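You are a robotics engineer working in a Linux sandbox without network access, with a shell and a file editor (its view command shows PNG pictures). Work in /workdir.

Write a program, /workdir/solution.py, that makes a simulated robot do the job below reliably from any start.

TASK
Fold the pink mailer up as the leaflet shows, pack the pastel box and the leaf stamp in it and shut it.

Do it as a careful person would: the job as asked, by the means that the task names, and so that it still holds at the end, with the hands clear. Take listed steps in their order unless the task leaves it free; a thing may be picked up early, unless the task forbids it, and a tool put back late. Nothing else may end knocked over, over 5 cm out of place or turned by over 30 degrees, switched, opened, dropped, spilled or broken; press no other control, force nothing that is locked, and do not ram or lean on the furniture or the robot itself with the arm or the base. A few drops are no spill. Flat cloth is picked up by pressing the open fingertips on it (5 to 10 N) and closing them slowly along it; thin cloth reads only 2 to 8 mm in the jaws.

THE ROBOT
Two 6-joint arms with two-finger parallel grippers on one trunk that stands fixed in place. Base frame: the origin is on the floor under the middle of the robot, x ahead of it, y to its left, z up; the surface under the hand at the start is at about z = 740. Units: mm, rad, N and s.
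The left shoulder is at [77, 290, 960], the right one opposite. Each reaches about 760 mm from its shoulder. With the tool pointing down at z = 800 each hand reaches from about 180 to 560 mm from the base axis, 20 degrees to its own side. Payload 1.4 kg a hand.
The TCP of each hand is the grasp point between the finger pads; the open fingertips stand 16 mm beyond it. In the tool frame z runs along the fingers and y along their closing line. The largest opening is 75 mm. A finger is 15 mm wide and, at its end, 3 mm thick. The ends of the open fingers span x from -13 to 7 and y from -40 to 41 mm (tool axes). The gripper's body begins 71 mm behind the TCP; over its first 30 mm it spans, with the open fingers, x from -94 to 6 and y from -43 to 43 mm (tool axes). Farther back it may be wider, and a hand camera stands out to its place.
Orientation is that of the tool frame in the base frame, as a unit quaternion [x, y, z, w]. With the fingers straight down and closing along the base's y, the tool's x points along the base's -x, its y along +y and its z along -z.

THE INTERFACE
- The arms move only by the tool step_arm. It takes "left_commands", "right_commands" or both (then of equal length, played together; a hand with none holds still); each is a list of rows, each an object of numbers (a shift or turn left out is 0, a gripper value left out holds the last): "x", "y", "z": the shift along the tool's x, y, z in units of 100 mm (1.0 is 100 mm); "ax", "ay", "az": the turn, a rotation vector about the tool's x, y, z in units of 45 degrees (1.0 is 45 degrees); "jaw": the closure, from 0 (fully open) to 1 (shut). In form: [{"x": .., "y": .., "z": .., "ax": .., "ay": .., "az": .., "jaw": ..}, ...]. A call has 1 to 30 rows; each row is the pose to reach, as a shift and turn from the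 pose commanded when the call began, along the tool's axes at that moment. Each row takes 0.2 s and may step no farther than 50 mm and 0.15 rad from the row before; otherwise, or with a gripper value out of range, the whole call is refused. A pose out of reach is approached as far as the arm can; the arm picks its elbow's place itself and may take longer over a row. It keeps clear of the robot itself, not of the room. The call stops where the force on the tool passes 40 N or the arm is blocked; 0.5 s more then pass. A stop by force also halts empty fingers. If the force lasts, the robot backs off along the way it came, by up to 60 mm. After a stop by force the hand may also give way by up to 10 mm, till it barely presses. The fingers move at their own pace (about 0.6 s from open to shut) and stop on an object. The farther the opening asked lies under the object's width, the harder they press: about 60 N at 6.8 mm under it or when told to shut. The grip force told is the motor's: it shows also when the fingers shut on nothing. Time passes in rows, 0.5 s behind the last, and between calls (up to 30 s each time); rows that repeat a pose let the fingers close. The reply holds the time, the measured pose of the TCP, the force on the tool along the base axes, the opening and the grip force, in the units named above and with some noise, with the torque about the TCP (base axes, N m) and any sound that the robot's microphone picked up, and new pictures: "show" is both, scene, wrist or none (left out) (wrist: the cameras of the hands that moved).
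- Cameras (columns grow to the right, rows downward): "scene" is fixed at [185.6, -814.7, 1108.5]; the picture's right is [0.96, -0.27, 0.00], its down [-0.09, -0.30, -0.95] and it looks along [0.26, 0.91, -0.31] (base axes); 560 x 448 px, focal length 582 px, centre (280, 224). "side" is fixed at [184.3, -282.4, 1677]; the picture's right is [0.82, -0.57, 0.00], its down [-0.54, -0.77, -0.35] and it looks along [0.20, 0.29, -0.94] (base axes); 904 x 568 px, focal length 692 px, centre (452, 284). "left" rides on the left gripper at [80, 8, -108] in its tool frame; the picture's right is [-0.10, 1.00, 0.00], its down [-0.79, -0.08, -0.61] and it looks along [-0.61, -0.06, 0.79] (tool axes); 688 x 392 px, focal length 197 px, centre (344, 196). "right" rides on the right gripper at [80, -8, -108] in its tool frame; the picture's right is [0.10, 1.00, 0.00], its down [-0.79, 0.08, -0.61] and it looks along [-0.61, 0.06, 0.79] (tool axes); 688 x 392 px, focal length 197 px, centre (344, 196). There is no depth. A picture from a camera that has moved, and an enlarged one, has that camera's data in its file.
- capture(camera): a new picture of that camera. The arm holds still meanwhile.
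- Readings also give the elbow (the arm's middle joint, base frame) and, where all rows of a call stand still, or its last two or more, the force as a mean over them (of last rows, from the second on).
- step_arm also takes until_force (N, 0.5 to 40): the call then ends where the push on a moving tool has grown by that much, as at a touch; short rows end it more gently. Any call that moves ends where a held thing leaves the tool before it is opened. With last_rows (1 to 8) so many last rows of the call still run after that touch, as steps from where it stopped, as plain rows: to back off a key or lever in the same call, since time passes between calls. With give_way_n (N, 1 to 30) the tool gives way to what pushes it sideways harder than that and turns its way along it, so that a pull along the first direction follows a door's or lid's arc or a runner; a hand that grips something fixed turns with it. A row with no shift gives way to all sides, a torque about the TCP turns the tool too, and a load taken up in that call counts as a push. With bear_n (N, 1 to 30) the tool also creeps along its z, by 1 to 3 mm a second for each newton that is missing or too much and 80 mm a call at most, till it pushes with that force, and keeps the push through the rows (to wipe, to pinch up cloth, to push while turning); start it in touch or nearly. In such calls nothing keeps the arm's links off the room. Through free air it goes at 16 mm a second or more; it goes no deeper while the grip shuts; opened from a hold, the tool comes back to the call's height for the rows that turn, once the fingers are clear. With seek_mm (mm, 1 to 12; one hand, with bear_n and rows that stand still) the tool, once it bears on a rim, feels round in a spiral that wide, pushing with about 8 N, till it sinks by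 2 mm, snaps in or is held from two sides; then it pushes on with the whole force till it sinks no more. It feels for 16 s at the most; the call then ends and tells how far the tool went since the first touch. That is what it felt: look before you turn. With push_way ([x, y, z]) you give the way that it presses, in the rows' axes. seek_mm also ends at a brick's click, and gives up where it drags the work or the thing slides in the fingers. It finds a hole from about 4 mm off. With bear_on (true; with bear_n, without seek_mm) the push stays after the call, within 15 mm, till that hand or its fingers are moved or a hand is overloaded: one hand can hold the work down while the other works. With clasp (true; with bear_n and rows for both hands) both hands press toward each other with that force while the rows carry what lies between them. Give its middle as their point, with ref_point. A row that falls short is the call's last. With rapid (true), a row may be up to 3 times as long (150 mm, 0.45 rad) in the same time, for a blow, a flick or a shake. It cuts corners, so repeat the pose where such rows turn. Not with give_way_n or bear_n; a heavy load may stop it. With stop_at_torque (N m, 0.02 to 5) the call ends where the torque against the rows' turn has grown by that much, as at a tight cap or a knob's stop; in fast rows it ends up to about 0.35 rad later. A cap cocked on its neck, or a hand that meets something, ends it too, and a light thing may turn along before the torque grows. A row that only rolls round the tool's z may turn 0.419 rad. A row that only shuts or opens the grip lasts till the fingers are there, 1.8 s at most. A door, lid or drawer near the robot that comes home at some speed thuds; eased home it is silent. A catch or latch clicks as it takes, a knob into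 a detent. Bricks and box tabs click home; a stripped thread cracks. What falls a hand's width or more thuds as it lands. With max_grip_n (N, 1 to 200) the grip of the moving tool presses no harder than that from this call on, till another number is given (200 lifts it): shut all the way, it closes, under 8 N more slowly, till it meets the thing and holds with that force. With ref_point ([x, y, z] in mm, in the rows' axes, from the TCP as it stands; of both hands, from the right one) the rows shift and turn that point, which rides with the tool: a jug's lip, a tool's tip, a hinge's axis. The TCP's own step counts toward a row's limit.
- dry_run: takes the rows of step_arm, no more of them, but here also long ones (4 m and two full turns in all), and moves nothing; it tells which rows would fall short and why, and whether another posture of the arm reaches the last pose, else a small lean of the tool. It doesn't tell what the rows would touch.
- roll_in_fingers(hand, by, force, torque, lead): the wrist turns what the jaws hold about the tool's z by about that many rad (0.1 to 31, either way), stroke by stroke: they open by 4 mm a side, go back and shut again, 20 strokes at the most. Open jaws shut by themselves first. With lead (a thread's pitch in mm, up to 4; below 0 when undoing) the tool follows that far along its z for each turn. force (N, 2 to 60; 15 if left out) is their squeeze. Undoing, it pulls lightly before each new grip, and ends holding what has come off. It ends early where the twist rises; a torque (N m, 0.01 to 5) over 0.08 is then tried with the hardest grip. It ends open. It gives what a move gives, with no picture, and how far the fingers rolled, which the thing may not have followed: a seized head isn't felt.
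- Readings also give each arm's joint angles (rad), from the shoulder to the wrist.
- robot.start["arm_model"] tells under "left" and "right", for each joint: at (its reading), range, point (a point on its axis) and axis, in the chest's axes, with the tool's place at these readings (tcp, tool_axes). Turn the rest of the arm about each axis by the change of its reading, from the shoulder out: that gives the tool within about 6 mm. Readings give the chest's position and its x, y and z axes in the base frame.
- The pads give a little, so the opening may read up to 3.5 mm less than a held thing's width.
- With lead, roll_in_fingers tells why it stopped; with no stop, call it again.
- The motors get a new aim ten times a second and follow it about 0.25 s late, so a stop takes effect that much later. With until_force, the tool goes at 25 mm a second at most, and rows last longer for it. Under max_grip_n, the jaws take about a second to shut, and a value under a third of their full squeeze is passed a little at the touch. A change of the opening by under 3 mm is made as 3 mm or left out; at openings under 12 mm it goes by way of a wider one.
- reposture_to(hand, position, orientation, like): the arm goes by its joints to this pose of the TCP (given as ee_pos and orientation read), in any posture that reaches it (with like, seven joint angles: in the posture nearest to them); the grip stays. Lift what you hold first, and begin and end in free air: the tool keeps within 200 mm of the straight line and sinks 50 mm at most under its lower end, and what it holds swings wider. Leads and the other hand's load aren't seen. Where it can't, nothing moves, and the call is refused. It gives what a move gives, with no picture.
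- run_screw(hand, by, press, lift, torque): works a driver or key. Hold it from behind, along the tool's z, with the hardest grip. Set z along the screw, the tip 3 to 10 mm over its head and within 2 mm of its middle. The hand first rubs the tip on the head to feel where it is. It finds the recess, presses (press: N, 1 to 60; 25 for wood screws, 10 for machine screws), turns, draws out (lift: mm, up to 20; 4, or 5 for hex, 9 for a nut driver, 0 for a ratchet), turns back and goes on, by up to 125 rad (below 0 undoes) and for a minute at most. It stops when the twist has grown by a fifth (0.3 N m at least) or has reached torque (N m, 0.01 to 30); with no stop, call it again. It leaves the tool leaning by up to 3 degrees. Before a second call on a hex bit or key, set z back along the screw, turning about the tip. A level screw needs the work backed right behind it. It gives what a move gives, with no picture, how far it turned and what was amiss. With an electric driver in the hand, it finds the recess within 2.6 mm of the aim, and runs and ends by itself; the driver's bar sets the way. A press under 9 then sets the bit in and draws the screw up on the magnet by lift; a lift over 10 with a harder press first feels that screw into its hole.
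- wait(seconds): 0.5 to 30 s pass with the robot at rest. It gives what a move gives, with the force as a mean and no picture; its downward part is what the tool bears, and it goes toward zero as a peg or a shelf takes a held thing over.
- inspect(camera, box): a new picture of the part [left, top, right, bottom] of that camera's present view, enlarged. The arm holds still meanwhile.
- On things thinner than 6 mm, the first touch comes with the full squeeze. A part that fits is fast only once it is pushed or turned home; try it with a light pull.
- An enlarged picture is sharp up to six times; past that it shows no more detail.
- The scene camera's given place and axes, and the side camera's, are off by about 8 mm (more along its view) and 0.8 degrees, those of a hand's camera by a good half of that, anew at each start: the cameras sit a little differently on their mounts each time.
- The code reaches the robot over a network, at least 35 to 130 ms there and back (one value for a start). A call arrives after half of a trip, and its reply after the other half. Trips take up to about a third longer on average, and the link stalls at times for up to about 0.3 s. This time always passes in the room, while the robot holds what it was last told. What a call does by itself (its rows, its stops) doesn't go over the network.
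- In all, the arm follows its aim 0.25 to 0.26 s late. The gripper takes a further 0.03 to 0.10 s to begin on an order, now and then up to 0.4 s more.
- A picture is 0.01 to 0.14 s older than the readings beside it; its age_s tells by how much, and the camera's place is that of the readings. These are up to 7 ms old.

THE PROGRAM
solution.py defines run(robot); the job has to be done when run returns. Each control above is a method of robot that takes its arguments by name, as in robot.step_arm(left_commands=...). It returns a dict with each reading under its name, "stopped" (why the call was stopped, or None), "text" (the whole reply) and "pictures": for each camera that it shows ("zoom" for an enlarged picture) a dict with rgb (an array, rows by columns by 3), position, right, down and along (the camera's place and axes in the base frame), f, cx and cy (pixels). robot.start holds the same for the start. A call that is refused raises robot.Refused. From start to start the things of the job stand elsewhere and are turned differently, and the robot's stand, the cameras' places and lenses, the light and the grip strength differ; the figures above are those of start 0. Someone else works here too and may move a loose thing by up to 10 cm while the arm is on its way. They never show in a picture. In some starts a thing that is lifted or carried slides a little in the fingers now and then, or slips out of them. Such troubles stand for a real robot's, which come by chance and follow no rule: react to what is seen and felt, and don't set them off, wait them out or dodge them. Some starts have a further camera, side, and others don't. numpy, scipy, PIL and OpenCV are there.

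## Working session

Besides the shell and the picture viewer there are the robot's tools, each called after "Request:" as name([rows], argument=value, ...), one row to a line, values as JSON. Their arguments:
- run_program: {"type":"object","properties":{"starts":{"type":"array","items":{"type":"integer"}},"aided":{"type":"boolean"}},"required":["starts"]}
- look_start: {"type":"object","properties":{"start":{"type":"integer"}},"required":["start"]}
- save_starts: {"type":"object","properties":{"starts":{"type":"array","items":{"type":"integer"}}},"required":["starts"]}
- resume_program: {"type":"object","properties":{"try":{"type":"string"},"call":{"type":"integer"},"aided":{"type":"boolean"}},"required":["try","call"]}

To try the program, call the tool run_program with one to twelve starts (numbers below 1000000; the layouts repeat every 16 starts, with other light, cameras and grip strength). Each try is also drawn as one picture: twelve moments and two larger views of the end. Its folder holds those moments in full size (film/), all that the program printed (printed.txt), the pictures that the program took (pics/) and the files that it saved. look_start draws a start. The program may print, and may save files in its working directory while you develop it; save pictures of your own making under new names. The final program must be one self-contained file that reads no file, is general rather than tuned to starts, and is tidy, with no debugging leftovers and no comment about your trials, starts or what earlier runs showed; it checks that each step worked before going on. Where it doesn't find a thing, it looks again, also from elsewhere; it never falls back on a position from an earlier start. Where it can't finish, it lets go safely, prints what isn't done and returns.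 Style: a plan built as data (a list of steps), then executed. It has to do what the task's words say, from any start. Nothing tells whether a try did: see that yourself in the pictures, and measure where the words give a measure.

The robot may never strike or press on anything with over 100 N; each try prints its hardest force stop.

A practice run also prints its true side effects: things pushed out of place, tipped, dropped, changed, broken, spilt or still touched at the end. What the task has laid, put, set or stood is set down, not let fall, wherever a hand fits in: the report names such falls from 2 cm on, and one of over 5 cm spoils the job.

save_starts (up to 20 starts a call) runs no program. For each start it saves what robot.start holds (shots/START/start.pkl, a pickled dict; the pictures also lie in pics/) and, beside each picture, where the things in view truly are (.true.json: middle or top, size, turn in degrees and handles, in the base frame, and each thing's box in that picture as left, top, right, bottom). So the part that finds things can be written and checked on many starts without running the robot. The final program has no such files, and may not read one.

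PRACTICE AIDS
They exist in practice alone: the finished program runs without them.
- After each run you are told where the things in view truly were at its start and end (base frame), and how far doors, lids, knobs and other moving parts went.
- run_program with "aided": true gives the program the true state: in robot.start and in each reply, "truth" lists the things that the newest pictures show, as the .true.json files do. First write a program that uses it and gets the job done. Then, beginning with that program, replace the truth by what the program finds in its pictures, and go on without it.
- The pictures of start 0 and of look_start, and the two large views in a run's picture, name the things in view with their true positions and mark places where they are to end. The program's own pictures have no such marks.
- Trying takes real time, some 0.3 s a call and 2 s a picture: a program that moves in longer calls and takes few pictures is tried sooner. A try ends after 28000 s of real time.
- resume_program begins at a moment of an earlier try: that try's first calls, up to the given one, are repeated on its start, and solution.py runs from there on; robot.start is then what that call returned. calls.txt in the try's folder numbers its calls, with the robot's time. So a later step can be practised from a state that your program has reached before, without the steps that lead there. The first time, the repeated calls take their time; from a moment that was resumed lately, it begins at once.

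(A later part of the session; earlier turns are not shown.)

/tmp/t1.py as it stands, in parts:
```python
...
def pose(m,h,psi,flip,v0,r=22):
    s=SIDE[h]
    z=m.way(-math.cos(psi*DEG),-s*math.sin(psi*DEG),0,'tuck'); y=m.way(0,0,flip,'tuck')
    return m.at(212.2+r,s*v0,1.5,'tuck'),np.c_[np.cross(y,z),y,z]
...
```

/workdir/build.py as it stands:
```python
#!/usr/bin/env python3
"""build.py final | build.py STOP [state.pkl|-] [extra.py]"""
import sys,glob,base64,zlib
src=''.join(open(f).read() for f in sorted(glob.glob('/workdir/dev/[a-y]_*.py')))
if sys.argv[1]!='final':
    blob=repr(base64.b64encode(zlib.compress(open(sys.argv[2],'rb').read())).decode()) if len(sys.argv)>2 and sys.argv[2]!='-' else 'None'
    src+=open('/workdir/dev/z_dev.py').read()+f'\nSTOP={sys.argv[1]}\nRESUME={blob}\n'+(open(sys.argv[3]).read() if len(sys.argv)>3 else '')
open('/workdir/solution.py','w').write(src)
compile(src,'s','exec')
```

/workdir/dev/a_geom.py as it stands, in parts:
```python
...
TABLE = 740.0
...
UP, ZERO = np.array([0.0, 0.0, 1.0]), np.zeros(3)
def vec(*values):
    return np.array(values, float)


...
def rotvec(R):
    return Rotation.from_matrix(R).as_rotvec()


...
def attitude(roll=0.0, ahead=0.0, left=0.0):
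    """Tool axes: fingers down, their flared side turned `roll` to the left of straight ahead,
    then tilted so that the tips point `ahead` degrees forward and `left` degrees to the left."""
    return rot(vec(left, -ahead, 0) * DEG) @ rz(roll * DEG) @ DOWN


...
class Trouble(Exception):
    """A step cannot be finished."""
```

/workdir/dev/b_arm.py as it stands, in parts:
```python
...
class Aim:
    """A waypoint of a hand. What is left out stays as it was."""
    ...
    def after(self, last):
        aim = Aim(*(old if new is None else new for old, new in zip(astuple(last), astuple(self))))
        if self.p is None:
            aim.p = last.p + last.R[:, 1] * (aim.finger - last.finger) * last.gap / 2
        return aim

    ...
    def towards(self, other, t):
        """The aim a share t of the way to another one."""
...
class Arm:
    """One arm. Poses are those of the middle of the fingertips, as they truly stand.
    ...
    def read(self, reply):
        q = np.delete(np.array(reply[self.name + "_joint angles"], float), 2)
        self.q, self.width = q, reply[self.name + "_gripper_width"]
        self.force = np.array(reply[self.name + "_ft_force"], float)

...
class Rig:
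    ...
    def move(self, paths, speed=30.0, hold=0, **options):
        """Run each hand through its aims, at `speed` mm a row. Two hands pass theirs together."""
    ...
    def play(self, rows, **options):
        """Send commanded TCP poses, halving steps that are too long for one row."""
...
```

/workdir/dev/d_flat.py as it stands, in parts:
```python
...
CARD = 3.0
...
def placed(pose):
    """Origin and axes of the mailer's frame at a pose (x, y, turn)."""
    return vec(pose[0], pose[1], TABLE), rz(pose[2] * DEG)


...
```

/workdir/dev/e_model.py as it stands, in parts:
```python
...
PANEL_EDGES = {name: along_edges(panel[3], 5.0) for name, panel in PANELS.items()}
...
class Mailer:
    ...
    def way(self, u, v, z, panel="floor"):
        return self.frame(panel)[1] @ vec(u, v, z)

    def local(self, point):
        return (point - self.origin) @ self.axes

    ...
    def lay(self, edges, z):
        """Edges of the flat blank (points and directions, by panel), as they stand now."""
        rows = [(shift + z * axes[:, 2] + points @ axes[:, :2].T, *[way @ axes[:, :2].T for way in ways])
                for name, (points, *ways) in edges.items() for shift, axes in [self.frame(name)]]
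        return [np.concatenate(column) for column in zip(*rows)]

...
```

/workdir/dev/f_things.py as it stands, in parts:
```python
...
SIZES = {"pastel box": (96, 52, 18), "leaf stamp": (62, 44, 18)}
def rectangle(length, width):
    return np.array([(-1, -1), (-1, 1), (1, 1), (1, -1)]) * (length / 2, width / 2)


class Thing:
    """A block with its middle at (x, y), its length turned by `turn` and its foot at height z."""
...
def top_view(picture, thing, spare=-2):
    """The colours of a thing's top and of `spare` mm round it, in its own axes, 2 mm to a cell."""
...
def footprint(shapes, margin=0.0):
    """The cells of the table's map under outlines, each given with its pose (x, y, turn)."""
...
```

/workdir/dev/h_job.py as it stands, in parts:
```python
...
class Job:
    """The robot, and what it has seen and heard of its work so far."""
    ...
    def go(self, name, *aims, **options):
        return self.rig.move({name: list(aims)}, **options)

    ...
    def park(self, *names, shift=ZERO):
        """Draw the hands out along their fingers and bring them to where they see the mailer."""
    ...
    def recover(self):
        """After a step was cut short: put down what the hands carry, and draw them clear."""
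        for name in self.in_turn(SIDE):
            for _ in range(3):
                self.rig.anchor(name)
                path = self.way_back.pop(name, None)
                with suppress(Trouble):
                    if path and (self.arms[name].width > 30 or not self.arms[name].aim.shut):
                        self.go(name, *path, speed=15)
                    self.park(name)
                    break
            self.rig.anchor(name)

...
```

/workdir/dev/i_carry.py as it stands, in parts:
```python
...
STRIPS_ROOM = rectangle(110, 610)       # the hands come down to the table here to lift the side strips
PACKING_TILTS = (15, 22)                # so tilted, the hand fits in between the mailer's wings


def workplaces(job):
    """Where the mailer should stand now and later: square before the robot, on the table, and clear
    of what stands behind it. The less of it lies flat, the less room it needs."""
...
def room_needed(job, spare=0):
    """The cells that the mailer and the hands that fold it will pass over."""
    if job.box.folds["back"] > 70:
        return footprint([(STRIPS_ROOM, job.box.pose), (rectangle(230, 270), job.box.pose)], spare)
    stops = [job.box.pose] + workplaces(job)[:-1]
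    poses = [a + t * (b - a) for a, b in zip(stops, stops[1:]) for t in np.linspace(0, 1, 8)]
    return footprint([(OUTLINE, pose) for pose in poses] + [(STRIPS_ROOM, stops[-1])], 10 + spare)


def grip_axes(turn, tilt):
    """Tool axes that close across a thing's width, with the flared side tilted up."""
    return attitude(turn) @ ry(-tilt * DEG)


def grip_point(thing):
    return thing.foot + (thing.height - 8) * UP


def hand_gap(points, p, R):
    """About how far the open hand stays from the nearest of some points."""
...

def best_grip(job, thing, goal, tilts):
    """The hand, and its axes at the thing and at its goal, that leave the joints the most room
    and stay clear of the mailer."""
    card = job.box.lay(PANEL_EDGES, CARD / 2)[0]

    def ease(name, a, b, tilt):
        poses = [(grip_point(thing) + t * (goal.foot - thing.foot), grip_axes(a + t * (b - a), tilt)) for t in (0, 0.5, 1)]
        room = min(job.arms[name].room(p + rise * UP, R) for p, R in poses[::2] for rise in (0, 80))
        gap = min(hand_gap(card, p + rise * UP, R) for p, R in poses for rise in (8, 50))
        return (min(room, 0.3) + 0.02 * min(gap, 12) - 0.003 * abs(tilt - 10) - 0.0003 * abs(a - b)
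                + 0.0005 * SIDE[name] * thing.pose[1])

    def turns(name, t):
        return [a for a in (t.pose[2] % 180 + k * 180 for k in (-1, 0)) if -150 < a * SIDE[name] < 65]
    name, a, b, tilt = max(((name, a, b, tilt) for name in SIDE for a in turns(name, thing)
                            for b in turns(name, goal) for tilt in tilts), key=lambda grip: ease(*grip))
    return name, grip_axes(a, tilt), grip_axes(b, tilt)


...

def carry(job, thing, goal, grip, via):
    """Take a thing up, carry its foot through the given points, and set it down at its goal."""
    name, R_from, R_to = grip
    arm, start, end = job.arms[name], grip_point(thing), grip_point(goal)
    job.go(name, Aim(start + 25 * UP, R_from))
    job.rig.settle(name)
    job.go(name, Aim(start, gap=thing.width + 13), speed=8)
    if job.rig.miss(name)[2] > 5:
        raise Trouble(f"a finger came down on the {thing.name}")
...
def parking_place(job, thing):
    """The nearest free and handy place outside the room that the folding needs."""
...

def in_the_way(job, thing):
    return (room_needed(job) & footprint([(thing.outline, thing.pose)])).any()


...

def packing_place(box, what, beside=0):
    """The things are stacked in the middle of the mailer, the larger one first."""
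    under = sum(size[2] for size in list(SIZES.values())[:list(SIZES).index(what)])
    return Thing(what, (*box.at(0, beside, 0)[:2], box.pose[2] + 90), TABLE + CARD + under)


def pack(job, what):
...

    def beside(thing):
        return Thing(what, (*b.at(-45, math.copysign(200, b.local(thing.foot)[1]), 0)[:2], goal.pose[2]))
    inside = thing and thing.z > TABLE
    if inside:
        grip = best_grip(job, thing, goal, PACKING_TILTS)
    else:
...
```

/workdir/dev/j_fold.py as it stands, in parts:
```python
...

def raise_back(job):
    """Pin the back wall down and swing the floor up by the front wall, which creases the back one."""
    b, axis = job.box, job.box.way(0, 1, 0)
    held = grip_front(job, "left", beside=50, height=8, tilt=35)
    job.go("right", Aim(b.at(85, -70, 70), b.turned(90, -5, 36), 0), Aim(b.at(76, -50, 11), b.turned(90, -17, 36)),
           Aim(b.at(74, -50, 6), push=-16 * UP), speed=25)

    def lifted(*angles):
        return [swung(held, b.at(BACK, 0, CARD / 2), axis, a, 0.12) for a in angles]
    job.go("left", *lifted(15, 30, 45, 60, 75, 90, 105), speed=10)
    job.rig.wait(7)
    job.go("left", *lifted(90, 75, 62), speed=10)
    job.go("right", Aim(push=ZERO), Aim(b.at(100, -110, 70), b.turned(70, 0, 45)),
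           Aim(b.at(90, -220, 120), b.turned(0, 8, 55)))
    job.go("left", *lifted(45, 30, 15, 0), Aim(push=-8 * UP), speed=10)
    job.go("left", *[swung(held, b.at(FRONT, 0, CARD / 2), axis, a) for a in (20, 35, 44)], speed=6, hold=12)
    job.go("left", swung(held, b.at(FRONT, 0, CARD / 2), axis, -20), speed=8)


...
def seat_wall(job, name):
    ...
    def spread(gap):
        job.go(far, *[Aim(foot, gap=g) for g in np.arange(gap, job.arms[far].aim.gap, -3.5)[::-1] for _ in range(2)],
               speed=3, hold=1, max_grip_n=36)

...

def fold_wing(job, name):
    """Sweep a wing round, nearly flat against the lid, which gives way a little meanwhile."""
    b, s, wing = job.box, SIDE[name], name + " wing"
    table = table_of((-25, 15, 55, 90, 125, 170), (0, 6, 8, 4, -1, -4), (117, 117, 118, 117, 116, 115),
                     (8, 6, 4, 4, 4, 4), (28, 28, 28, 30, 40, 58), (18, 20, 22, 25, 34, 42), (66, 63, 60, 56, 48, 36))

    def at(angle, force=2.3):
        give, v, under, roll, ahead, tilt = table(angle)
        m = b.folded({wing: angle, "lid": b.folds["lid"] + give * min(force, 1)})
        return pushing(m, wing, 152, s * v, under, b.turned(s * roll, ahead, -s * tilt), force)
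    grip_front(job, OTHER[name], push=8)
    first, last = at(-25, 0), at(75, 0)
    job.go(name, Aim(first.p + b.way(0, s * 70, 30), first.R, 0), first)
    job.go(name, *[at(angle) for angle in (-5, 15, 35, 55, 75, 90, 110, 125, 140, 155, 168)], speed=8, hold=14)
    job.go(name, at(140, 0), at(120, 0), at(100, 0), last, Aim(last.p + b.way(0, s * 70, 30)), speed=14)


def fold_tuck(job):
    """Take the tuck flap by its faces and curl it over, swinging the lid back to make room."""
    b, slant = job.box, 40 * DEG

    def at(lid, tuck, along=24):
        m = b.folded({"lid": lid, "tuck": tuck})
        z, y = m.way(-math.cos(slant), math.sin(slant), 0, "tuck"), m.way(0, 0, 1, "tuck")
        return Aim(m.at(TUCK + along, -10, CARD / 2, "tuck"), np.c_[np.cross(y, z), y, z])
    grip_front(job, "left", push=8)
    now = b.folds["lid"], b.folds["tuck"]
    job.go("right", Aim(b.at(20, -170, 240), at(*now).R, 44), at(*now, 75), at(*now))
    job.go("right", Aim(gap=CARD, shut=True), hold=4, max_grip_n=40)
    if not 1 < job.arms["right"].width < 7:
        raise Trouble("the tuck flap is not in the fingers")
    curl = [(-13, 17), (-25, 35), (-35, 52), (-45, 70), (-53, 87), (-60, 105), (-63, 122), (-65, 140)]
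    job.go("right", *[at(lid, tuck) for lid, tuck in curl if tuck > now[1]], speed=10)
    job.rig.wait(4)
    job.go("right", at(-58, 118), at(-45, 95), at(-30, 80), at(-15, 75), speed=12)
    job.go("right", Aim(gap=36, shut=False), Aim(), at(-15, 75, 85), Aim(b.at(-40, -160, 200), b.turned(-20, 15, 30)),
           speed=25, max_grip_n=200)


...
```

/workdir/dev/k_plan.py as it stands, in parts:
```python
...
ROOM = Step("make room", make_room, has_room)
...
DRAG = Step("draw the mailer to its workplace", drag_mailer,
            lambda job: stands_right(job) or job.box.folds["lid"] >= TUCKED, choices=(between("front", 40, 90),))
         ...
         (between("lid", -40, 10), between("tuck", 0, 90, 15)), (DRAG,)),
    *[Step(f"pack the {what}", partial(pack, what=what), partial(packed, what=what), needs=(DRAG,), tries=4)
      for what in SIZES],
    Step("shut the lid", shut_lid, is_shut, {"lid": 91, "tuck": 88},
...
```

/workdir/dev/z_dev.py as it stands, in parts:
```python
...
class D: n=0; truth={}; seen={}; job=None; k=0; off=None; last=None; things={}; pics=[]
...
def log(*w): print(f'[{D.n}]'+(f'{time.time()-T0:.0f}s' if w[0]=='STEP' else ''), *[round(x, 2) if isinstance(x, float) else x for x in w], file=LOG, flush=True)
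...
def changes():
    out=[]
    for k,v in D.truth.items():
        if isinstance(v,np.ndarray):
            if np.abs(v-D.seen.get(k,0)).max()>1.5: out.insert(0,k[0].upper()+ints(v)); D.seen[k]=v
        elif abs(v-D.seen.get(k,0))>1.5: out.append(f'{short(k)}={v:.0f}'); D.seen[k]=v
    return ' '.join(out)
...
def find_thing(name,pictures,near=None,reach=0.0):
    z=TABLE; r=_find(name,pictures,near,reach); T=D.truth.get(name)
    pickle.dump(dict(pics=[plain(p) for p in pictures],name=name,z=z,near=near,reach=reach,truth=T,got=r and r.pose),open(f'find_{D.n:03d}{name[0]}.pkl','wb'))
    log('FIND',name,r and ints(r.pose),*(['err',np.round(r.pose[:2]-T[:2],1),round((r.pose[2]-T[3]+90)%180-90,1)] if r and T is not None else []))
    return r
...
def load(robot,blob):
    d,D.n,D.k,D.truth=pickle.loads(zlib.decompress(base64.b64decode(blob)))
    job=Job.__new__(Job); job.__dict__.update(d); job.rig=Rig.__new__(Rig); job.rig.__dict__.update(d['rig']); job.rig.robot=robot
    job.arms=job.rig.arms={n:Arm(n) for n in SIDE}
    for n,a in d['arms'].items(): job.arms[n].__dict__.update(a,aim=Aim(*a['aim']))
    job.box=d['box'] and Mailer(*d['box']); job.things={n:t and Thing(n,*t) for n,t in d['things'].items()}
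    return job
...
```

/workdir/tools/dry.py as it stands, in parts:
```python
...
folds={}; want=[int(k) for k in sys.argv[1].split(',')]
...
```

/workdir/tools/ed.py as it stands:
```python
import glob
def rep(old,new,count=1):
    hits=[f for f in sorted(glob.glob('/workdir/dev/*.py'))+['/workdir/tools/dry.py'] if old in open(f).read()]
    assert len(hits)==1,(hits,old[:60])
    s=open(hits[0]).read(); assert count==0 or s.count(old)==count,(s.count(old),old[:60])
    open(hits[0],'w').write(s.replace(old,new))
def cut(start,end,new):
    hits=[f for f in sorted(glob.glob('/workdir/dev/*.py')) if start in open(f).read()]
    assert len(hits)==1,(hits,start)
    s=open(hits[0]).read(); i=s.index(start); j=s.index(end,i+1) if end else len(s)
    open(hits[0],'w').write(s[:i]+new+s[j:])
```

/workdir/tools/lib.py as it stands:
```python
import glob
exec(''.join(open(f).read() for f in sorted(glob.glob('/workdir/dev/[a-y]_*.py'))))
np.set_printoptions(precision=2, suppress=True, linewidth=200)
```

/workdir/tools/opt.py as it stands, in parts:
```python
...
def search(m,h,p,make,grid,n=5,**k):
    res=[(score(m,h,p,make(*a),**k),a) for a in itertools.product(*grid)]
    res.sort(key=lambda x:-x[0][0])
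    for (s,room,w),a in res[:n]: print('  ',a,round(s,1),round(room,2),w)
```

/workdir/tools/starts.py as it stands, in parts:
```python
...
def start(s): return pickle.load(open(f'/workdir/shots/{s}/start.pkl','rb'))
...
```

```bash
cd /workdir && cat > /tmp/e1.py <<'EOF'
exec(open('/workdir/tools/ed.py').read())
rep('''PACKING_TILTS = (15, 22)                # so tilted, the hand fits in between the mailer's wings
''','''PACKING_TILTS = (15, 22)                # so tilted, the hand fits in between the mailer's wings
ANY_TILT = (-22, -10, 2, 10, 18, 26)
# Where the left hand goes to search the table (mirrored for the right one): x, y, height and roll.
SEARCH = [(340, 410, 160, -80), (330, 220, 170, -90), (390, 340, 190, 0), (320, 440, 130, -35)]
''')
rep('''    if job.box.folds["back"] > 70:
        return footprint([(STRIPS_ROOM, job.box.pose), (rectangle(230, 270), job.box.pose)], spare)
''','''    if job.box.folds["back"] > 70:
        shapes = [rectangle(230, 270)] + [STRIPS_ROOM] * (len(job.latched) < 2)
        return footprint([(shape, job.box.pose) for shape in shapes], spare)
''')
cut('def best_grip(','def carry(','''def grip_turns(name, thing):
    return [a for a in (thing.pose[2] % 180 + k * 180 for k in (-1, 0)) if -150 < a * SIDE[name] < 65]


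def best_grip(job, thing, goal, tilts, like=None):
    """The hand, and its axes at the thing and at its goal, that leave the joints the most room
    and stay clear of the mailer. A grip `like` the one that a hand is set for is preferred."""
    card = job.box.lay(PANEL_EDGES, CARD / 2)[0]

    def ease(name, a, b, tilt):
        poses = [(grip_point(thing) + t * (goal.foot - thing.foot), grip_axes(a + t * (b - a), tilt))
                 for t in (0, 0.5, 1)]
        room = min(job.arms[name].room(p + rise * UP, R) for p, R in poses[::2] for rise in (0, 80))
        gap = min(hand_gap(card, p + rise * UP, R) for p, R in poses for rise in (8, 50))
        return (min(room, 0.3) + 0.02 * min(gap, 12) - 0.003 * abs(tilt - 10) - 0.0003 * abs(a - b)
                + 0.0005 * SIDE[name] * thing.pose[1] + 0.2 * alike((name, poses[0][1]), like))
    name, a, b, tilt = max(((name, a, b, tilt) for name in SIDE for a in grip_turns(name, thing)
                            for b in grip_turns(name, goal) for tilt in tilts), key=lambda grip: ease(*grip))
    return name, grip_axes(a, tilt), grip_axes(b, tilt)


def alike(grip, other):
    return other is not None and grip[0] == other[0] and np.linalg.norm(rotvec(grip[1].T @ other[1])) < 0.6


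def search_for(job, what):
    """Look for a thing all over the table."""
    for x, y, height, roll in SEARCH:
        job.rig.move({n: Aim(vec(x, s * y, TABLE + height), attitude(s * roll)) for n, s in SIDE.items()}, speed=40)
        thing = find_thing(what, [job.picture(camera) for camera in (*SIDE, *["scene"] * bool(job.scene))])
        if thing and (np.abs(job.box.local(thing.foot)[:2]) > (70, 105)).any():
            job.park()
            return thing
    raise Trouble(f"the {what} is not in sight")


def hover_over(job, what, goal_for, tilts):
    """Bring a hand over a thing and see just where it lies. Gives the thing, its goal and the grip."""
    for _ in range(4):
        last = job.things[what] or search_for(job, what)
        name, R, _ = best_grip(job, last, goal_for(last), tilts)
        job.go(name, Aim(job.arms[name].aim.p + 15 * UP, R, 75), Aim(grip_point(last) + 125 * UP),
               Aim(grip_point(last) + 60 * UP))
        picture = job.picture(name)
        thing = job.things[what] = find_thing(what, [picture], last.foot, 110)
        if thing and np.linalg.norm(thing.foot - last.foot) < 20:
            job.faces[what], goal = top_view(picture, thing), goal_for(thing)
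            grip = best_grip(job, thing, goal, tilts, (name, R))
            if alike(grip, (name, R)):
                return thing, goal, grip
        job.park(name)
    raise Trouble(f"the {what} is not to be made out")


''')
cut('def in_the_way(','def packing_place(','''def badly_placed(job, thing):
    """Whether a thing lies in the way of the folding, or where no hand can take it for packing."""
    room = max(job.arms[name].room(grip_point(thing), grip_axes(turn, tilt))
               for name in SIDE for turn in grip_turns(name, thing) for tilt in PACKING_TILTS)
    return thing.z == TABLE and (room < 0.02 or (room_needed(job) & footprint([(thing.outline, thing.pose)])).any())


def make_room(job):
    """See where the things to be packed lie, and move those that are badly placed."""
    def goal_for(thing):
        return parking_place(job, thing) if badly_placed(job, thing) else thing
    for what in SIZES:
        if not job.things[what] or badly_placed(job, job.things[what]):
            for _ in range(3):
                thing, goal, grip = hover_over(job, what, goal_for, ANY_TILT)
                if goal is thing:
                    break
                carry(job, thing, goal, grip, [goal.foot + 10 * UP])
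            job.park()


def has_room(job):
    return all(thing and not badly_placed(job, thing) for thing in job.things.values())


''')
rep('''    def beside(thing):
        return Thing(what,''','''    def beside(thing):
        if badly_placed(job, thing):
            job.things[what] = thing
            raise Trouble(f"the {what} has to be moved to a better place first")
        return Thing(what,''')
rep('''needs=(DRAG,), tries=4)
      for what in SIZES],''','''needs=(ROOM, DRAG), tries=5)
      for what in SIZES],''')
EOF
python3 /tmp/e1.py && cat > /tmp/h.py <<'EOF'
exec(open('/workdir/tools/lib.py').read())
import re,glob,pickle
class J: pass
job=J(); job.arms={n:Arm(n) for n in SIDE}
def room(t): return max(job.arms[name].room(grip_point(t), grip_axes(turn, tilt)) for name in SIDE for turn in grip_turns(name, t) for tilt in PACKING_TILTS)
for d in sorted(glob.glob('runs/07[89]_start*')):
    out=[]
    for l in open(d+'/log.txt'):
        m=re.search(r'FIND (pastel box|leaf stamp) (-?\d+),(-?\d+),(-?\d+)',l)
        if m:
            t=Thing(m[1],[float(x) for x in m.groups()[1:]]); r=room(t)
            s=f'{m[1][0]}{m[2]},{m[3]},{m[4]}:{r:.2f}'
            if r<0.1: out.append(s)
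    if out: print(d[5:],out[:2],out[-1])
for t in (0,30,60,90,120,150):
    print(t)
    for x in range(620,170,-40): print(f'{x:4d}',''.join('#' if room(Thing('pastel box',(x,y,t)))>=0.02 else '.' for y in range(560,100,-20)))
    if t==90: break
EOF
python3 /tmp/h.py
```

```text
078_start18 ['p499,308,65:0.00', 'p497,310,65:-0.00'] p497,310,65:-0.00
078_start20 ['p284,268,25:-0.04', 'p286,268,25:-0.03'] p587,272,87:-0.04
078_start30 ['p347,380,85:0.10'] p347,380,85:0.10
079_start34 ['p498,308,65:0.00', 'p497,309,65:0.00'] p497,308,65:0.00
079_start36 ['p282,270,25:-0.05', 'p285,269,25:-0.03'] p221,270,23:-0.10
079_start47 ['p454,297,65:0.03', 'p452,300,65:0.02'] p452,300,65:0.02
0
 620 ......###############..
 580 .######################
 540 #######################
 500 #######################
 460 #######################
 420 #######################
 380 #######################
 340 #######################
 300 .......................
 260 .......................
 220 .......................
 180 .......................
30
 620 ......############.....
 580 #######################
 540 #######################
 500 #######################
 460 #######################
 420 #######################
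 380 #######################
 340 #######################
 300 #######################
 260 .......................
 220 .......................
 180 .......................
60
 620 .......................
 580 ..##################...
 540 #######################
 500 #######################
 460 #######################
 420 #######################
 380 #######################
 340 #######################
 300 #######################
 260 #######################
 220 ................#######
 180 .......................
90
 620 .......................
 580 ...........#########...
 540 ....###################
 500 ...####################
 460 ....###################
 420 .....##################
 380 ......#################
 340 .......################
 300 ........###############
 260 .........##############
 220 ..........#############
 180 .......................
```

```bash
cd /workdir && cat > /tmp/e2.py <<'EOF'
exec(open('/workdir/tools/ed.py').read())
cut('def badly_placed(','def make_room(','''def badly_placed(job, thing, spare=0):
    """Whether a thing lies in the way of the folding, or where no hand can take it for packing."""
    room = max(job.arms[name].room(grip_point(thing), grip_axes(turn, tilt))
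               for name in SIDE for turn in grip_turns(name, thing) for tilt in PACKING_TILTS)
    in_the_way = (room_needed(job, spare) & footprint([(thing.outline, thing.pose)])).any()
    return thing.z == TABLE and (in_the_way or room < 0.02 + spare / 200)


''')
rep("if badly_placed(job, thing) else thing","if badly_placed(job, thing, spare=4) else thing")
EOF
python3 /tmp/e2.py; cat tools/dry.py | head -70; ls ex | tail -5; grep -h 'FINAL' runs/079_start32/log.txt | cut -c1-50; python3 - <<'EOF'
import pickle,glob
for f in sorted(glob.glob('/workdir/runs/079_start*/st_000_k0.pkl')):
    d=pickle.load(open(f,'rb')); print(f.split('/')[3], d[3].get('M'), d[0]['arms']['left']['q'].round(3))
EOF
```

```text
"""dry.py steps(comma) : kinematic check of plan steps over mailer poses; prints the worst clearances per op line"""
import os,sys,glob,types,numpy as np
sys.path.append('/workdir/tools'); from shape import *
from scipy.spatial import cKDTree
src=''.join(open(f).read() for f in sorted(glob.glob('/workdir/dev/[a-y]_*.py')))
M=types.ModuleType('sol'); sys.modules['sol']=M; exec(src,M.__dict__)
class Mock:
    Refused=KeyError
    def reply(s,**k):
        r=dict(stopped=None,text='')
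        for n,a in s.job.arms.items():
            r[n+'_joint angles']=np.insert(a.wanted+a.way*M.PLAY,2,0); r[n+'_gripper_width']=a.aim.gap; r[n+'_ft_force']=-a.aim.push
        return r
    step_arm=reposture_to=wait=reply
def make(pose,folds):
    m=Mock(); job=M.Job.__new__(M.Job); m.job=job; g=job.rig=M.Rig.__new__(M.Rig); g.robot=m; g.clicks=0
    job.arms=g.arms={n:M.Arm(n) for n in M.SIDE}; job.box=M.Mailer(pose,folds); job.latched=set(); job.way_back={}; job.things={}
    for n,a in job.arms.items():
        a.errors[6]=float(os.environ.get('DX',0)); s=a.side; a.aim=M.Aim(M.vec(max(pose[0],340)-25,pose[1]+s*200,870),M.attitude(0,8,-s*25),0.,M.ZERO,0,False); a.wanted=a.joints_for(a.aim.p,a.aim.R); a.sent=a.lead()[:2]
    g.take(m.reply()); return job
REC={n:[] for n in M.SIDE}; cmd=M.Arm.command; mv=M.Rig.move; W={}; EASE=[]
FR=[]
def reading(a,q):
    p,R=M.forward(a.side,a.wanted); J=[]
    for e in np.eye(6):
        p2,R2=M.forward(a.side,a.wanted+1e-4*e); J.append(np.r_[(p2-p)/1000,M.rotvec(R2@R.T)]/1e-4)
    return np.linalg.solve(np.array(J),M.STIFFNESS*(q-a.wanted-a.way*M.PLAY))[:3]
DG=[]
def command(a,aim):
    q=a.joints_for(aim.middle(),aim.R); DG.append((M.deck_gaps(a.side,*M.forward(a.side,q+M.strain(a.side,q,aim.point(),aim.push)),aim.gap).min(),a.name[0]))
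    r=cmd(a,aim); q=M.inverse(a.side,*r[:2]); FR.append((np.linalg.norm(reading(a,q)),a.name[0])); e=a.eased(aim); EASE.append((np.linalg.norm(M.rotvec(e.R@aim.R.T))/M.DEG,a.name[0]+str(a.margins(aim.middle(),aim.R).argmin()))); REC[a.name].append((e,a.wanted,a.wanted+M.strain(a.side,a.wanted,M.TCP_TO_TIP+M.vec(0,aim.finger*aim.gap/2,0),aim.push))); return r
M.Arm.command=command
def geo(n,aim,q):
    H=hand_points(aim.gap); return H,aim.middle()+H@aim.R.T,*arm_balls(M,M.SIDE[n],q)
def move(g,paths,*a,**k):
    f=sys._getframe(1)
    if f.f_code.co_name=='go': f=f.f_back
    tag=f'{CUR[0]} {f.f_code.co_name}:{f.f_lineno-f.f_code.co_firstlineno}'; w=W.setdefault(tag,{})
    def low(key,v,info=''):
        if v<w.get(key,(1e9,))[0]: w[key]=(v,info,tuple(CUR[1]))
    for n in REC: REC[n].clear()
    EASE.clear()
    try: r=mv(g,paths,*a,**k)
    except M.Trouble as e: low('room',-1,'fail'); raise
    low('deck',*min(DG)); DG.clear()
    low('force',-max(FR)[0],max(FR)[1]); FR.clear()
    N=max(map(len,REC.values())); low('ease',-max(EASE)[0],max(EASE)[1]); EASE.clear()
    for i in sorted(set(range(0,N,2))|{N-1}):
        G={}
        for n in REC:
            aim,q,qs=REC[n][i] if REC[n] else (g.arms[n].aim,g.arms[n].wanted,0); G[n]=H,P,C,R=geo(n,aim,q)
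            if REC[n]:
                low('beam',min(beam(P).min(),(beam(C)-R)[:3].min())); low('table',min(P[H[:,2]<-25,2].min()-740,(C[:,2]-R).min()-740))
                for key,x in (('room',q),('cmd',qs)):
                    mg=np.minimum(x-M.JOINT_LOW,M.JOINT_HIGH-x); mg[2]=min(mg[2],x[2]-.4); low(key,mg.min(),n[0]+str(mg.argmin()+1))
                far=CUR[1][0]+CUR[2]; low('leaf',((far+(P[:,2]-740)*0.5-P[:,0])*0.9).min())
                if f.f_code.co_name in ('park','hold_floor','hold_strip','grip_front','hold_rim','carry','pack','packed','hover_over','bend_strip','clasp_strip','roll_wall','seat_wall','square_walls','set_front') or tag.endswith(('shut_lid:19',)):
                    b=CUR[3] if f.f_code.co_name=='park' else JOB[0].box; keep=('lid','tuck','left wing','right wing')+(('front','back') if f.f_code.co_name in ('hold_floor','roll_wall','seat_wall') else ()) if f.f_code.co_name!='park' else list(M.PANELS)
                    skip=[k for k in M.PANELS if k not in keep]
                    for p,(d,k) in panel_gap(M,b,P[H[:,2]<-10],skip).items(): low('card',d,n[0]+' '+p)
                    for p,(d,k) in panel_gap(M,b,C[:3],skip).items(): low('wristcard',d-50,n[0]+' '+p)
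        (_,P,C,R),(_,P2,C2,R2)=G.values(); t,t2=cKDTree(P),cKDTree(P2)
        low('hands',min(t.query(P2)[0].min(),(t.query(C2)[0]-R2).min(),(t2.query(C)[0]-R).min(),(np.linalg.norm(C[:,None]-C2,axis=-1)-R[:,None]-R2).min()))
    return r
M.Rig.move=move
LIM=dict(room=0.0,cmd=-0.03,beam=12,table=8,hands=15,leaf=12,card=1,wristcard=5,ease=-5,force=-33,deck=-99)
if os.environ.get('ONLY'): LIM={k:-999 for k in LIM}|eval('dict('+os.environ['ONLY']+')')
M.Job.glance=lambda job,n,states: states[-1]
M.Job.check=lambda *a: None
M.workplaces=lambda job: [job.box.pose+(10,0,0)]
72.py
73.py
8.py
9.py
body.py
[544] FINAL M354,7,0,0 P353,15,752,90,0 L351,-2,77
079_start32 [389.  -2.  20.   0.] [-0.529  0.094  1.614  1.433  1.592 -0.522]
079_start33 [ 324. -104.  -22.    0.] [0.84  0.429 1.401 1.293 1.58  0.834]
079_start34 [435. -46.  25.   0.] [0.588 0.351 1.511 1.265 1.559 0.581]
079_start35 [375. -65.  -5.   0.] [0.625 0.421 1.414 1.295 1.583 0.623]
079_start36 [253. -47. -23.   0.] [0.747 0.253 1.435 1.433 1.576 0.745]
079_start37 [475.   0.  36.   0.] [0.361 0.349 1.513 1.269 1.571 0.361]
079_start39 [ 358. -120.  -27.    0.] [0.838 0.433 1.257 1.44  1.555 0.833]
079_start40 [404. -44.  -5.   0.] [-0.482  0.113  1.82   1.215  1.574 -0.476]
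079_start41 [373.  29. -20.   0.] [-0.623  0.089  1.655  1.391  1.59  -0.616]
079_start44 [442.  13.  30.   0.] [0.682 0.129 1.522 1.484 1.562 0.682]
079_start46 [316.  75. -11.   0.] [0.047 0.248 1.55  1.332 1.581 0.047]
079_start47 [387. -31.  21.   0.] [0.534 0.26  1.518 1.381 1.559 0.529]
```

```bash
cd /workdir && cat > /tmp/e3.py <<'EOF'
exec(open('/workdir/tools/ed.py').read())
rep('''                path = self.way_back.pop(name, None)
                with suppress(Trouble):
                    if path and (self.arms[name].width > 30 or not self.arms[name].aim.shut):
                        self.go(name, *path, speed=15)
''','''                path = self.way_back.pop(name, [])
                if self.arms[name].aim.shut and self.arms[name].width < 30:      # it has lost its load
                    path = [Aim(aim.p + 25 * UP) for aim in path if aim.p[2] > TABLE + 70]
                with suppress(Trouble):
                    if path:
                        self.go(name, *path, speed=15)
''')
EOF
python3 /tmp/e3.py; cat > ex/f1.py <<'EOF'
# (step, function, nth go in that function, action, share of the move done first)
TABLE_OF_FAULTS={
 (389,-2):[(14,'carry',6,'drop',1),(15,'carry',6,'drop',0.4)],
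 (324,-104):[(14,'carry',7,'drop',0.62)],
 (435,-46):[(14,'carry',8,'drop',1)],
 (375,-65):[(15,'carry',8,'drop',1),(12,'fold_wing',2,'abort',0)],
 (253,-47):[(14,'','','forget',0)],
 (475,0):[(15,'carry',7,'drop',0.62),(9,'roll_wall',1,'abort',0)],
 (358,-120):[(14,'','','offset',(0,27)),(9,'seat_wall',6,'abort',0)],
 (404,-44):[(16,'shut_lid',7,'abort',0),(1,'carry',5,'drop',0.5)],
 (373,29):[(15,'','','offset',(-24,0)),(10,'roll_wall',1,'abort',0)],
 (442,13):[(16,'shut_lid',6,'abort',0),(15,'carry',6,'drop',1)],
 (316,75):[(3,'raise_back',3,'abort',0),(13,'fold_tuck',4,'abort',0),(14,'','','forget',0)],
 (387,-31):[(9,'seat_wall',1,'abort',0),(14,'carry',7,'drop',0.9)],
}
FAULTS=[]; COUNT={}
def go(self,name,*aims,**options):
    f=sys._getframe(1).f_code.co_name; n=COUNT[D.k,f]=COUNT.get((D.k,f),0)+1
    for F in FAULTS:
        if F[:3]==(D.k,f,n):
            FAULTS.remove(F); arm=self.arms[name]
            if F[4]: self.rig.move({name:[arm.aim.towards(aims[0].after(arm.aim),F[4])]},**options)
            if F[3]=='drop':
                p,R=arm.sent; self.rig.play({name:[(p,R,arm.width+8)]*6}); self.rig.play({name:[(p,R,0.)]*8})
                log('DROPPED',changes()); self.picture('scene'); log('DROPPED',changes())
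            log('INJECTED',F); raise Trouble('injected')
    return self.rig.move({name:list(aims)},**options)
Job.go=go
_carry=carry
def carry(job,thing,goal,grip,via):
    for F in FAULTS:
        if F[0]==D.k and F[3]=='offset':
            FAULTS.remove(F); d=job.box.way(*F[4],0)-job.box.way(0,job.box.local(goal.foot)[1],0); log('INJECTED',F)
            goal=Thing(goal.name,goal.pose+(d[0],d[1],0),goal.z); via=via[:-1]+[via[-1]+d]
    return _carry(job,thing,goal,grip,via)
_co=carry_out
def carry_out(job,step):
    for F in FAULTS:
        if F[0]==D.k and F[3]=='forget': FAULTS.remove(F); job.things=dict.fromkeys(SIZES); log('INJECTED',F)
    return _co(job,step)
_run=run
def run(robot):
    c=[t['centre'] for t in robot.start['truth'] if t['name']=='pink mailer'][0]
    FAULTS.extend(TABLE_OF_FAULTS.get((round(c[0]),round(c[1])),[])); log('FAULTS',FAULTS)
    _run(robot)
EOF
./build.py 16 - ex/f1.py; grep -n "job.go\|job.rig" dev/j_fold.py | sed -n '/shut/,$p' | head -3; python3 - <<'EOF'
import re
s=open('/workdir/dev/j_fold.py').read()
for fn in ('shut_lid','seat_wall','fold_tuck','raise_back','fold_wing'):
    b=s[s.index('def '+fn):]; b=b[:b.index('\n\n\n')]
    print(fn); [print('  ',l.strip()[:90]) for l in b.split('\n') if 'job.go(' in l and (fn!='seat_wall' or 'np.arange' not in l)]
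EOF
```

```text
41:    job.go(name, Aim(p, gap=26), Aim(gap=CARD, shut=True), Aim(), Aim(), Aim(push=-push * UP),
65:        job.go(name, Aim(tracks[name][0] + 90 * UP, R, 0), Aim(tracks[name][0] + 8 * UP))
66:    job.rig.move({n: [Aim(track[0]), Aim(push=-5 * UP)] for n, track in tracks.items()}, speed=5)
shut_lid
   job.go("right", Aim(first.p + b.way(0, -110, 62), first.R, first.gap, finger=-1), Aim(firs
   job.go("right", first, speed=12)
   job.go("right", *[behind(lid, angle, 22, v=across) for lid, angle, across in
   job.go("right", behind(30, 4, 20), behind(47, -2, 18), pinch(47, b.folds["tuck"] - 4, 20, 
   job.go("right", pinch(47, 95, 22, 31), pinch(47, 110, 23, 30), pinch(47, 122, 24, 30), spe
   job.go("right", pinch(58, 118, 24, 30), pinch(66, 112, 24, 29), pinch(72, 107, 24, 28), sp
   job.go("right", behind(73, 25, 24, 3, 50), behind(82, 15, 24, 4, 55), behind(90, 8, 24, 6,
   job.go("right", Aim(push=ZERO), Aim(b.at(-26, v, 110)), Aim(b.at(-40, -150, 130)), speed=2
seat_wall
   job.go(far, Aim(foot + 3 * UP, finger=-s), Aim(foot, push=b.way(0, s, -6)), Aim(push=-16 *
   job.go(name, Aim(b.at(-6, s * 92, 28)), speed=6)
   job.go(name, Aim(b.at(-12, s * 101, 50)), Aim(b.at(-24, s * 100, 75)),
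   job.go(name, Aim(top + b.way(0, s * beside, 0), push=-4 * UP), Aim(push=-25 * UP), speed=3
   job.go(far, Aim(gap=job.arms[far].width - 7), speed=3, hold=5, max_grip_n=3)
   job.go(name, Aim(push=ZERO), Aim(top + 8 * UP), speed=10)
   job.go(far, Aim(foot, gap=12), Aim(push=ZERO), *job.way_back.pop(far), speed=15, max_grip_
fold_tuck
   job.go("right", Aim(b.at(20, -170, 240), at(*now).R, 44), at(*now, 75), at(*now))
   job.go("right", Aim(gap=CARD, shut=True), hold=4, max_grip_n=40)
   job.go("right", *[at(lid, tuck) for lid, tuck in curl if tuck > now[1]], speed=10)
   job.go("right", at(-58, 118), at(-45, 95), at(-30, 80), at(-15, 75), speed=12)
   job.go("right", Aim(gap=36, shut=False), Aim(), at(-15, 75, 85), Aim(b.at(-40, -160, 200),
raise_back
   job.go("right", Aim(b.at(85, -70, 70), b.turned(90, -5, 36), 0), Aim(b.at(76, -50, 11), b.
   job.go("left", *lifted(15, 30, 45, 60, 75, 90, 105), speed=10)
   job.go("left", *lifted(90, 75, 62), speed=10)
   job.go("right", Aim(push=ZERO), Aim(b.at(100, -110, 70), b.turned(70, 0, 45)),
   job.go("left", *lifted(45, 30, 15, 0), Aim(push=-8 * UP), speed=10)
   job.go("left", *[swung(held, b.at(FRONT, 0, CARD / 2), axis, a) for a in (20, 35, 44)], sp
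   job.go("left", swung(held, b.at(FRONT, 0, CARD / 2), axis, -20), speed=8)
fold_wing
   job.go(name, Aim(first.p + b.way(0, s * 70, 30), first.R, 0), first)
   job.go(name, *[at(angle) for angle in (-5, 15, 35, 55, 75, 90, 110, 125, 140, 155, 168)], 
   job.go(name, at(140, 0), at(120, 0), at(100, 0), last, Aim(last.p + b.way(0, s * 70, 30)),
```

Request:
run_program(starts=[48,49,50,51,36,53,55,56,57,60,62,63], aided=true)

```text
start 48: the program ran to its end; ended at 1448 s after 617 calls; force stops 0; side effects: none; picture: runs/080_start48/film.png
truly, at the start (base frame, mm): pink mailer middle [389.0, -2.0, 741.0], turned -70.0 degrees; pastel box middle [403.0, 214.0, 749.0], turned 124.0 degrees; pink mailer inside top [392.0, 0.0, 743.0], turned -70.0 degrees; leaf stamp middle [378.0, -318.0, 749.0], turned -18.0 degrees; pink mailer left inner wall middle [325.0, 173.0, 741.0], turned to 0.0 degrees (shut 90.0, open 0.0); pink mailer left wall top middle [336.0, 142.0, 741.0], turned to 0.0 degrees (shut 90.0, open 0.0); pink mailer left outer wall middle [348.0, 110.0, 741.0], turned to -0.0 degrees (shut 90.0, open 0.0); pink mailer left back ear middle [427.0, 127.0, 741.0], turned to 0.0 degrees (shut 90.0, open 0.0); pink mailer right front ear middle [350.0, -130.0, 741.0], turned to -0.0 degrees (shut 90.0, open 0.0); pink mailer left front ear middle [276.0, 72.0, 741.0], turned to -0.0 degrees (shut 90.0, open 0.0); pink mailer left lid wing middle [507.0, 147.0, 741.0], turned to 0.0 degrees (shut 90.0, open 0.0); pink mailer front wall middle [312.0, -30.0, 741.0], turned to 0.0 degrees (shut 90.0, open 0.0); pink mailer right outer wall middle [430.0, -113.0, 741.0], turned to -0.0 degrees (shut 90.0, open 0.0); pink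 mailer back wall middle [466.0, 27.0, 741.0], turned to -0.0 degrees (shut 90.0, open 0.0); pink mailer right wall top middle [441.0, -145.0, 741.0], turned to -0.0 degrees (shut 90.0, open 0.0); pink mailer right inner wall middle [453.0, -176.0, 741.0], turned to -0.0 degrees (shut 90.0, open 0.0)
truly, at the end (base frame, mm): pink mailer middle [356.0, 9.0, 741.0], turned -88.0 degrees; pastel box middle [353.0, 18.0, 752.0], turned 92.0 degrees; pink mailer inside top [360.0, 9.0, 743.0], turned -88.0 degrees; leaf stamp middle [352.0, -2.0, 770.0], turned 91.0 degrees; pink mailer left wall top middle [353.0, 94.0, 802.0], turned to 94.1 degrees (shut 90.0, open 0.0); pink mailer right wall top middle [359.0, -76.0, 802.0], turned to 94.0 degrees (shut 90.0, open 0.0); pink mailer left outer wall middle [353.0, 98.0, 772.0], turned to 89.6 degrees (shut 90.0, open 0.0); pink mailer left front ear middle [324.0, 93.0, 771.0], turned to 89.4 degrees (shut 90.0, open 0.0); pink mailer right front ear middle [330.0, -77.0, 771.0], turned to 89.4 degrees (shut 90.0, open 0.0); pink mailer right outer wall middle [359.0, -79.0, 772.0], turned to 89.6 degrees (shut 90.0, open 0.0); pink mailer left inner wall middle [353.0, 90.0, 772.0], turned to 85.2 degrees (shut 90.0, open 0.0); pink mailer left lid wing middle [355.0, 84.0, 778.0], turned to 95.0 degrees (shut 90.0, open 0.0); pink mailer right inner wall middle [359.0, -72.0, 772.0], turned to 85.3 degrees (shut 90.0, open 0.0); pink mailer right lid wing middle [360.0, -66.0, 778.0], turned to 94.1 degrees (shut 90.0, open 0.0); pink mailer left back ear middle [381.0, 95.0, 770.0], turned to 89.5 degrees (shut 90.0, open 0.0); pink mailer right back ear middle [387.0, -75.0, 770.0], turned to 89.5 degrees (shut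 90.0, open 0.0)
truly, parts that move: pink mailer left inner wall turns from 90 (shut) to 0 (open) degrees: 0 at the start, -0.1 to 110 on the way, 85.2 at the end; pink mailer left wall top turns from 90 (shut) to 0 (open) degrees: 0 at the start, 0 to 99.2 on the way, 94.1 at the end; pink mailer left outer wall turns from 90 (shut) to 0 (open) degrees: -0 at the start, -0.2 to 90.4 on the way, 89.6 at the end; pink mailer left back ear turns from 90 (shut) to 0 (open) degrees: 0 at the start, -28.5 to 152.3 on the way, 89.5 at the end; pink mailer right front ear turns from 90 (shut) to 0 (open) degrees: -0 at the start, -27.8 to 155.9 on the way, 89.4 at the end; pink mailer left front ear turns from 90 (shut) to 0 (open) degrees: -0 at the start, -27.8 to 158.1 on the way, 89.4 at the end; pink mailer left lid wing turns from 90 (shut) to 0 (open) degrees: 0 at the start, 0 to 168.8 on the way, 95 at the end; pink mailer front wall turns from 90 (shut) to 0 (open) degrees: 0 at the start, 0 to 148.6 on the way, 89.2 at the end
pack the pastel box: injected
pack the leaf stamp: injected

start 49: the program ran to its end; ended at 1633 s after 811 calls; force stops 0; side effects: none; picture: runs/080_start49/film.png
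truly, at the start (base frame, mm): pink mailer middle [324.0, -104.0, 741.0], turned -112.0 degrees; pastel box middle [292.0, 233.0, 749.0], turned -56.0 degrees; pink mailer inside top [327.0, -105.0, 743.0], turned -112.0 degrees; leaf stamp middle [366.0, -348.0, 749.0], turned -19.0 degrees; pink mailer left front ear middle [290.0, 27.0, 741.0], turned to -0.0 degrees (shut 90.0, open 0.0); pink mailer right wall top middle [265.0, -245.0, 741.0], turned to -0.0 degrees (shut 90.0, open 0.0); pink mailer right outer wall middle [278.0, -214.0, 741.0], turned to -0.0 degrees (shut 90.0, open 0.0); pink mailer right back ear middle [357.0, -234.0, 741.0], turned to 0.0 degrees (shut 90.0, open 0.0); pink mailer right inner wall middle [253.0, -275.0, 741.0], turned to -0.0 degrees (shut 90.0, open 0.0); pink mailer left outer wall middle [369.0, 6.0, 741.0], turned to -0.0 degrees (shut 90.0, open 0.0); pink mailer left wall top middle [382.0, 38.0, 741.0], turned to -0.0 degrees (shut 90.0, open 0.0); pink mailer left inner wall middle [395.0, 68.0, 741.0], turned to -0.0 degrees (shut 90.0, open 0.0); pink mailer right lid wing middle [436.0, -257.0, 741.0], turned to 0.0 degrees (shut 90.0, open 0.0); pink mailer right front ear middle [208.0, -172.0, 741.0], turned to -0.0 degrees (shut 90.0, open 0.0); pink mailer front wall middle [248.0, -72.0, 741.0], turned to 0.0 degrees (shut 90.0, open 0.0); pink mailer back wall middle [400.0, -135.0, 741.0], turned to -0.0 degrees (shut 90.0, open 0.0)
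truly, at the end (base frame, mm): pink mailer middle [363.0, 1.0, 741.0], turned -91.0 degrees; pastel box middle [319.0, 87.0, 813.0], turned -90.0 degrees; pink mailer inside top [367.0, 1.0, 743.0], turned -91.0 degrees; leaf stamp middle [366.0, -348.0, 749.0], turned -19.0 degrees; pink mailer right wall top middle [362.0, -85.0, 802.0], turned to 94.0 degrees (shut 90.0, open 0.0); pink mailer left wall top middle [364.0, 86.0, 802.0], turned to 93.1 degrees (shut 90.0, open 0.0); pink mailer right lid wing middle [413.0, -75.0, 857.0], turned to 94.3 degrees (shut 90.0, open 0.0); pink mailer left lid wing middle [414.0, 77.0, 857.0], turned to 90.0 degrees (shut 90.0, open 0.0); pink mailer right outer wall middle [362.0, -88.0, 772.0], turned to 89.6 degrees (shut 90.0, open 0.0); pink mailer left outer wall middle [364.0, 89.0, 772.0], turned to 89.6 degrees (shut 90.0, open 0.0); pink mailer right front ear middle [333.0, -84.0, 770.0], turned to 89.4 degrees (shut 90.0, open 0.0); pink mailer left front ear middle [335.0, 86.0, 770.0], turned to 89.4 degrees (shut 90.0, open 0.0); pink mailer right inner wall middle [362.0, -81.0, 772.0], turned to 85.3 degrees (shut 90.0, open 0.0); pink mailer left inner wall middle [364.0, 82.0, 772.0], turned to 86.2 degrees (shut 90.0, open 0.0); pink mailer right back ear middle [391.0, -85.0, 770.0], turned to 89.4 degrees (shut 90.0, open 0.0); pink mailer left back ear middle [393.0, 85.0, 770.0], turned to 89.4 degrees (shut 90.0, open 0.0)
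truly, parts that move: pink mailer left front ear turns from 90 (shut) to 0 (open) degrees: -0 at the start, -27.1 to 159.2 on the way, 89.4 at the end; pink mailer right wall top turns from 90 (shut) to 0 (open) degrees: -0 at the start, -0 to 99.3 on the way, 94 at the end; pink mailer right outer wall turns from 90 (shut) to 0 (open) degrees: -0 at the start, -0.2 to 90.4 on the way, 89.6 at the end; pink mailer right back ear turns from 90 (shut) to 0 (open) degrees: 0 at the start, -30.3 to 153.7 on the way, 89.4 at the end; pink mailer right inner wall turns from 90 (shut) to 0 (open) degrees: -0 at the start, -0 to 110.7 on the way, 85.3 at the end; pink mailer left outer wall turns from 90 (shut) to 0 (open) degrees: -0 at the start, -0.1 to 90.4 on the way, 89.6 at the end; pink mailer left wall top turns from 90 (shut) to 0 (open) degrees: -0 at the start, -0 to 99.1 on the way, 93.1 at the end; pink mailer left inner wall turns from 90 (shut) to 0 (open) degrees: -0 at the start, -0 to 110.4 on the way, 86.2 at the end
pack the pastel box: injected
pack the pastel box: the pastel box is not in sight
make room: the pastel box is not in sight
make room: the pastel box is not in sight
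make room: the pastel box is not in sight
pack the pastel box: the pastel box is not in sight
make room: the pastel box is not in sight
make room: the pastel box is not in sight
make room: the pastel box is not in sight
pack the pastel box: the pastel box is not in sight
make room: the pastel box is not in sight
make room: the pastel box is not in sight
make room: the pastel box is not in sight
pack the pastel box: the pastel box is not in sight

start 50: the program ran to its end; ended at 1226 s after 495 calls; force stops 0; side effects: swap pastels was dropped, not set down; pastel box was let fall 7 cm into its place; picture: runs/080_start50/film.png
truly, at the start (base frame, mm): pink mailer middle [435.0, -46.0, 741.0], turned -65.0 degrees; pastel box middle [500.0, 301.0, 749.0], turned -116.0 degrees; pink mailer inside top [439.0, -45.0, 743.0], turned -65.0 degrees; leaf stamp middle [542.0, -297.0, 749.0], turned -4.0 degrees; yellow t-shirt middle [522.0, -573.0, 762.0], its own corners (two of the hem, then the upper outer ends) [[471.0, -580.0, 745.0], [490.0, -571.0, 742.0], [560.0, -630.0, 741.0], [438.0, -495.0, 741.0]], the middle of its top edge [570.0, -529.0, 742.0], 22% lying open; pink mailer right front ear middle [406.0, -178.0, 741.0], turned to -0.0 degrees (shut 90.0, open 0.0); pink mailer left inner wall middle [358.0, 123.0, 741.0], turned to -0.0 degrees (shut 90.0, open 0.0); pink mailer right inner wall middle [512.0, -215.0, 741.0], turned to -0.0 degrees (shut 90.0, open 0.0); pink mailer left wall top middle [371.0, 93.0, 741.0], turned to -0.0 degrees (shut 90.0, open 0.0); pink mailer right wall top middle [499.0, -185.0, 741.0], turned to -0.0 degrees (shut 90.0, open 0.0)
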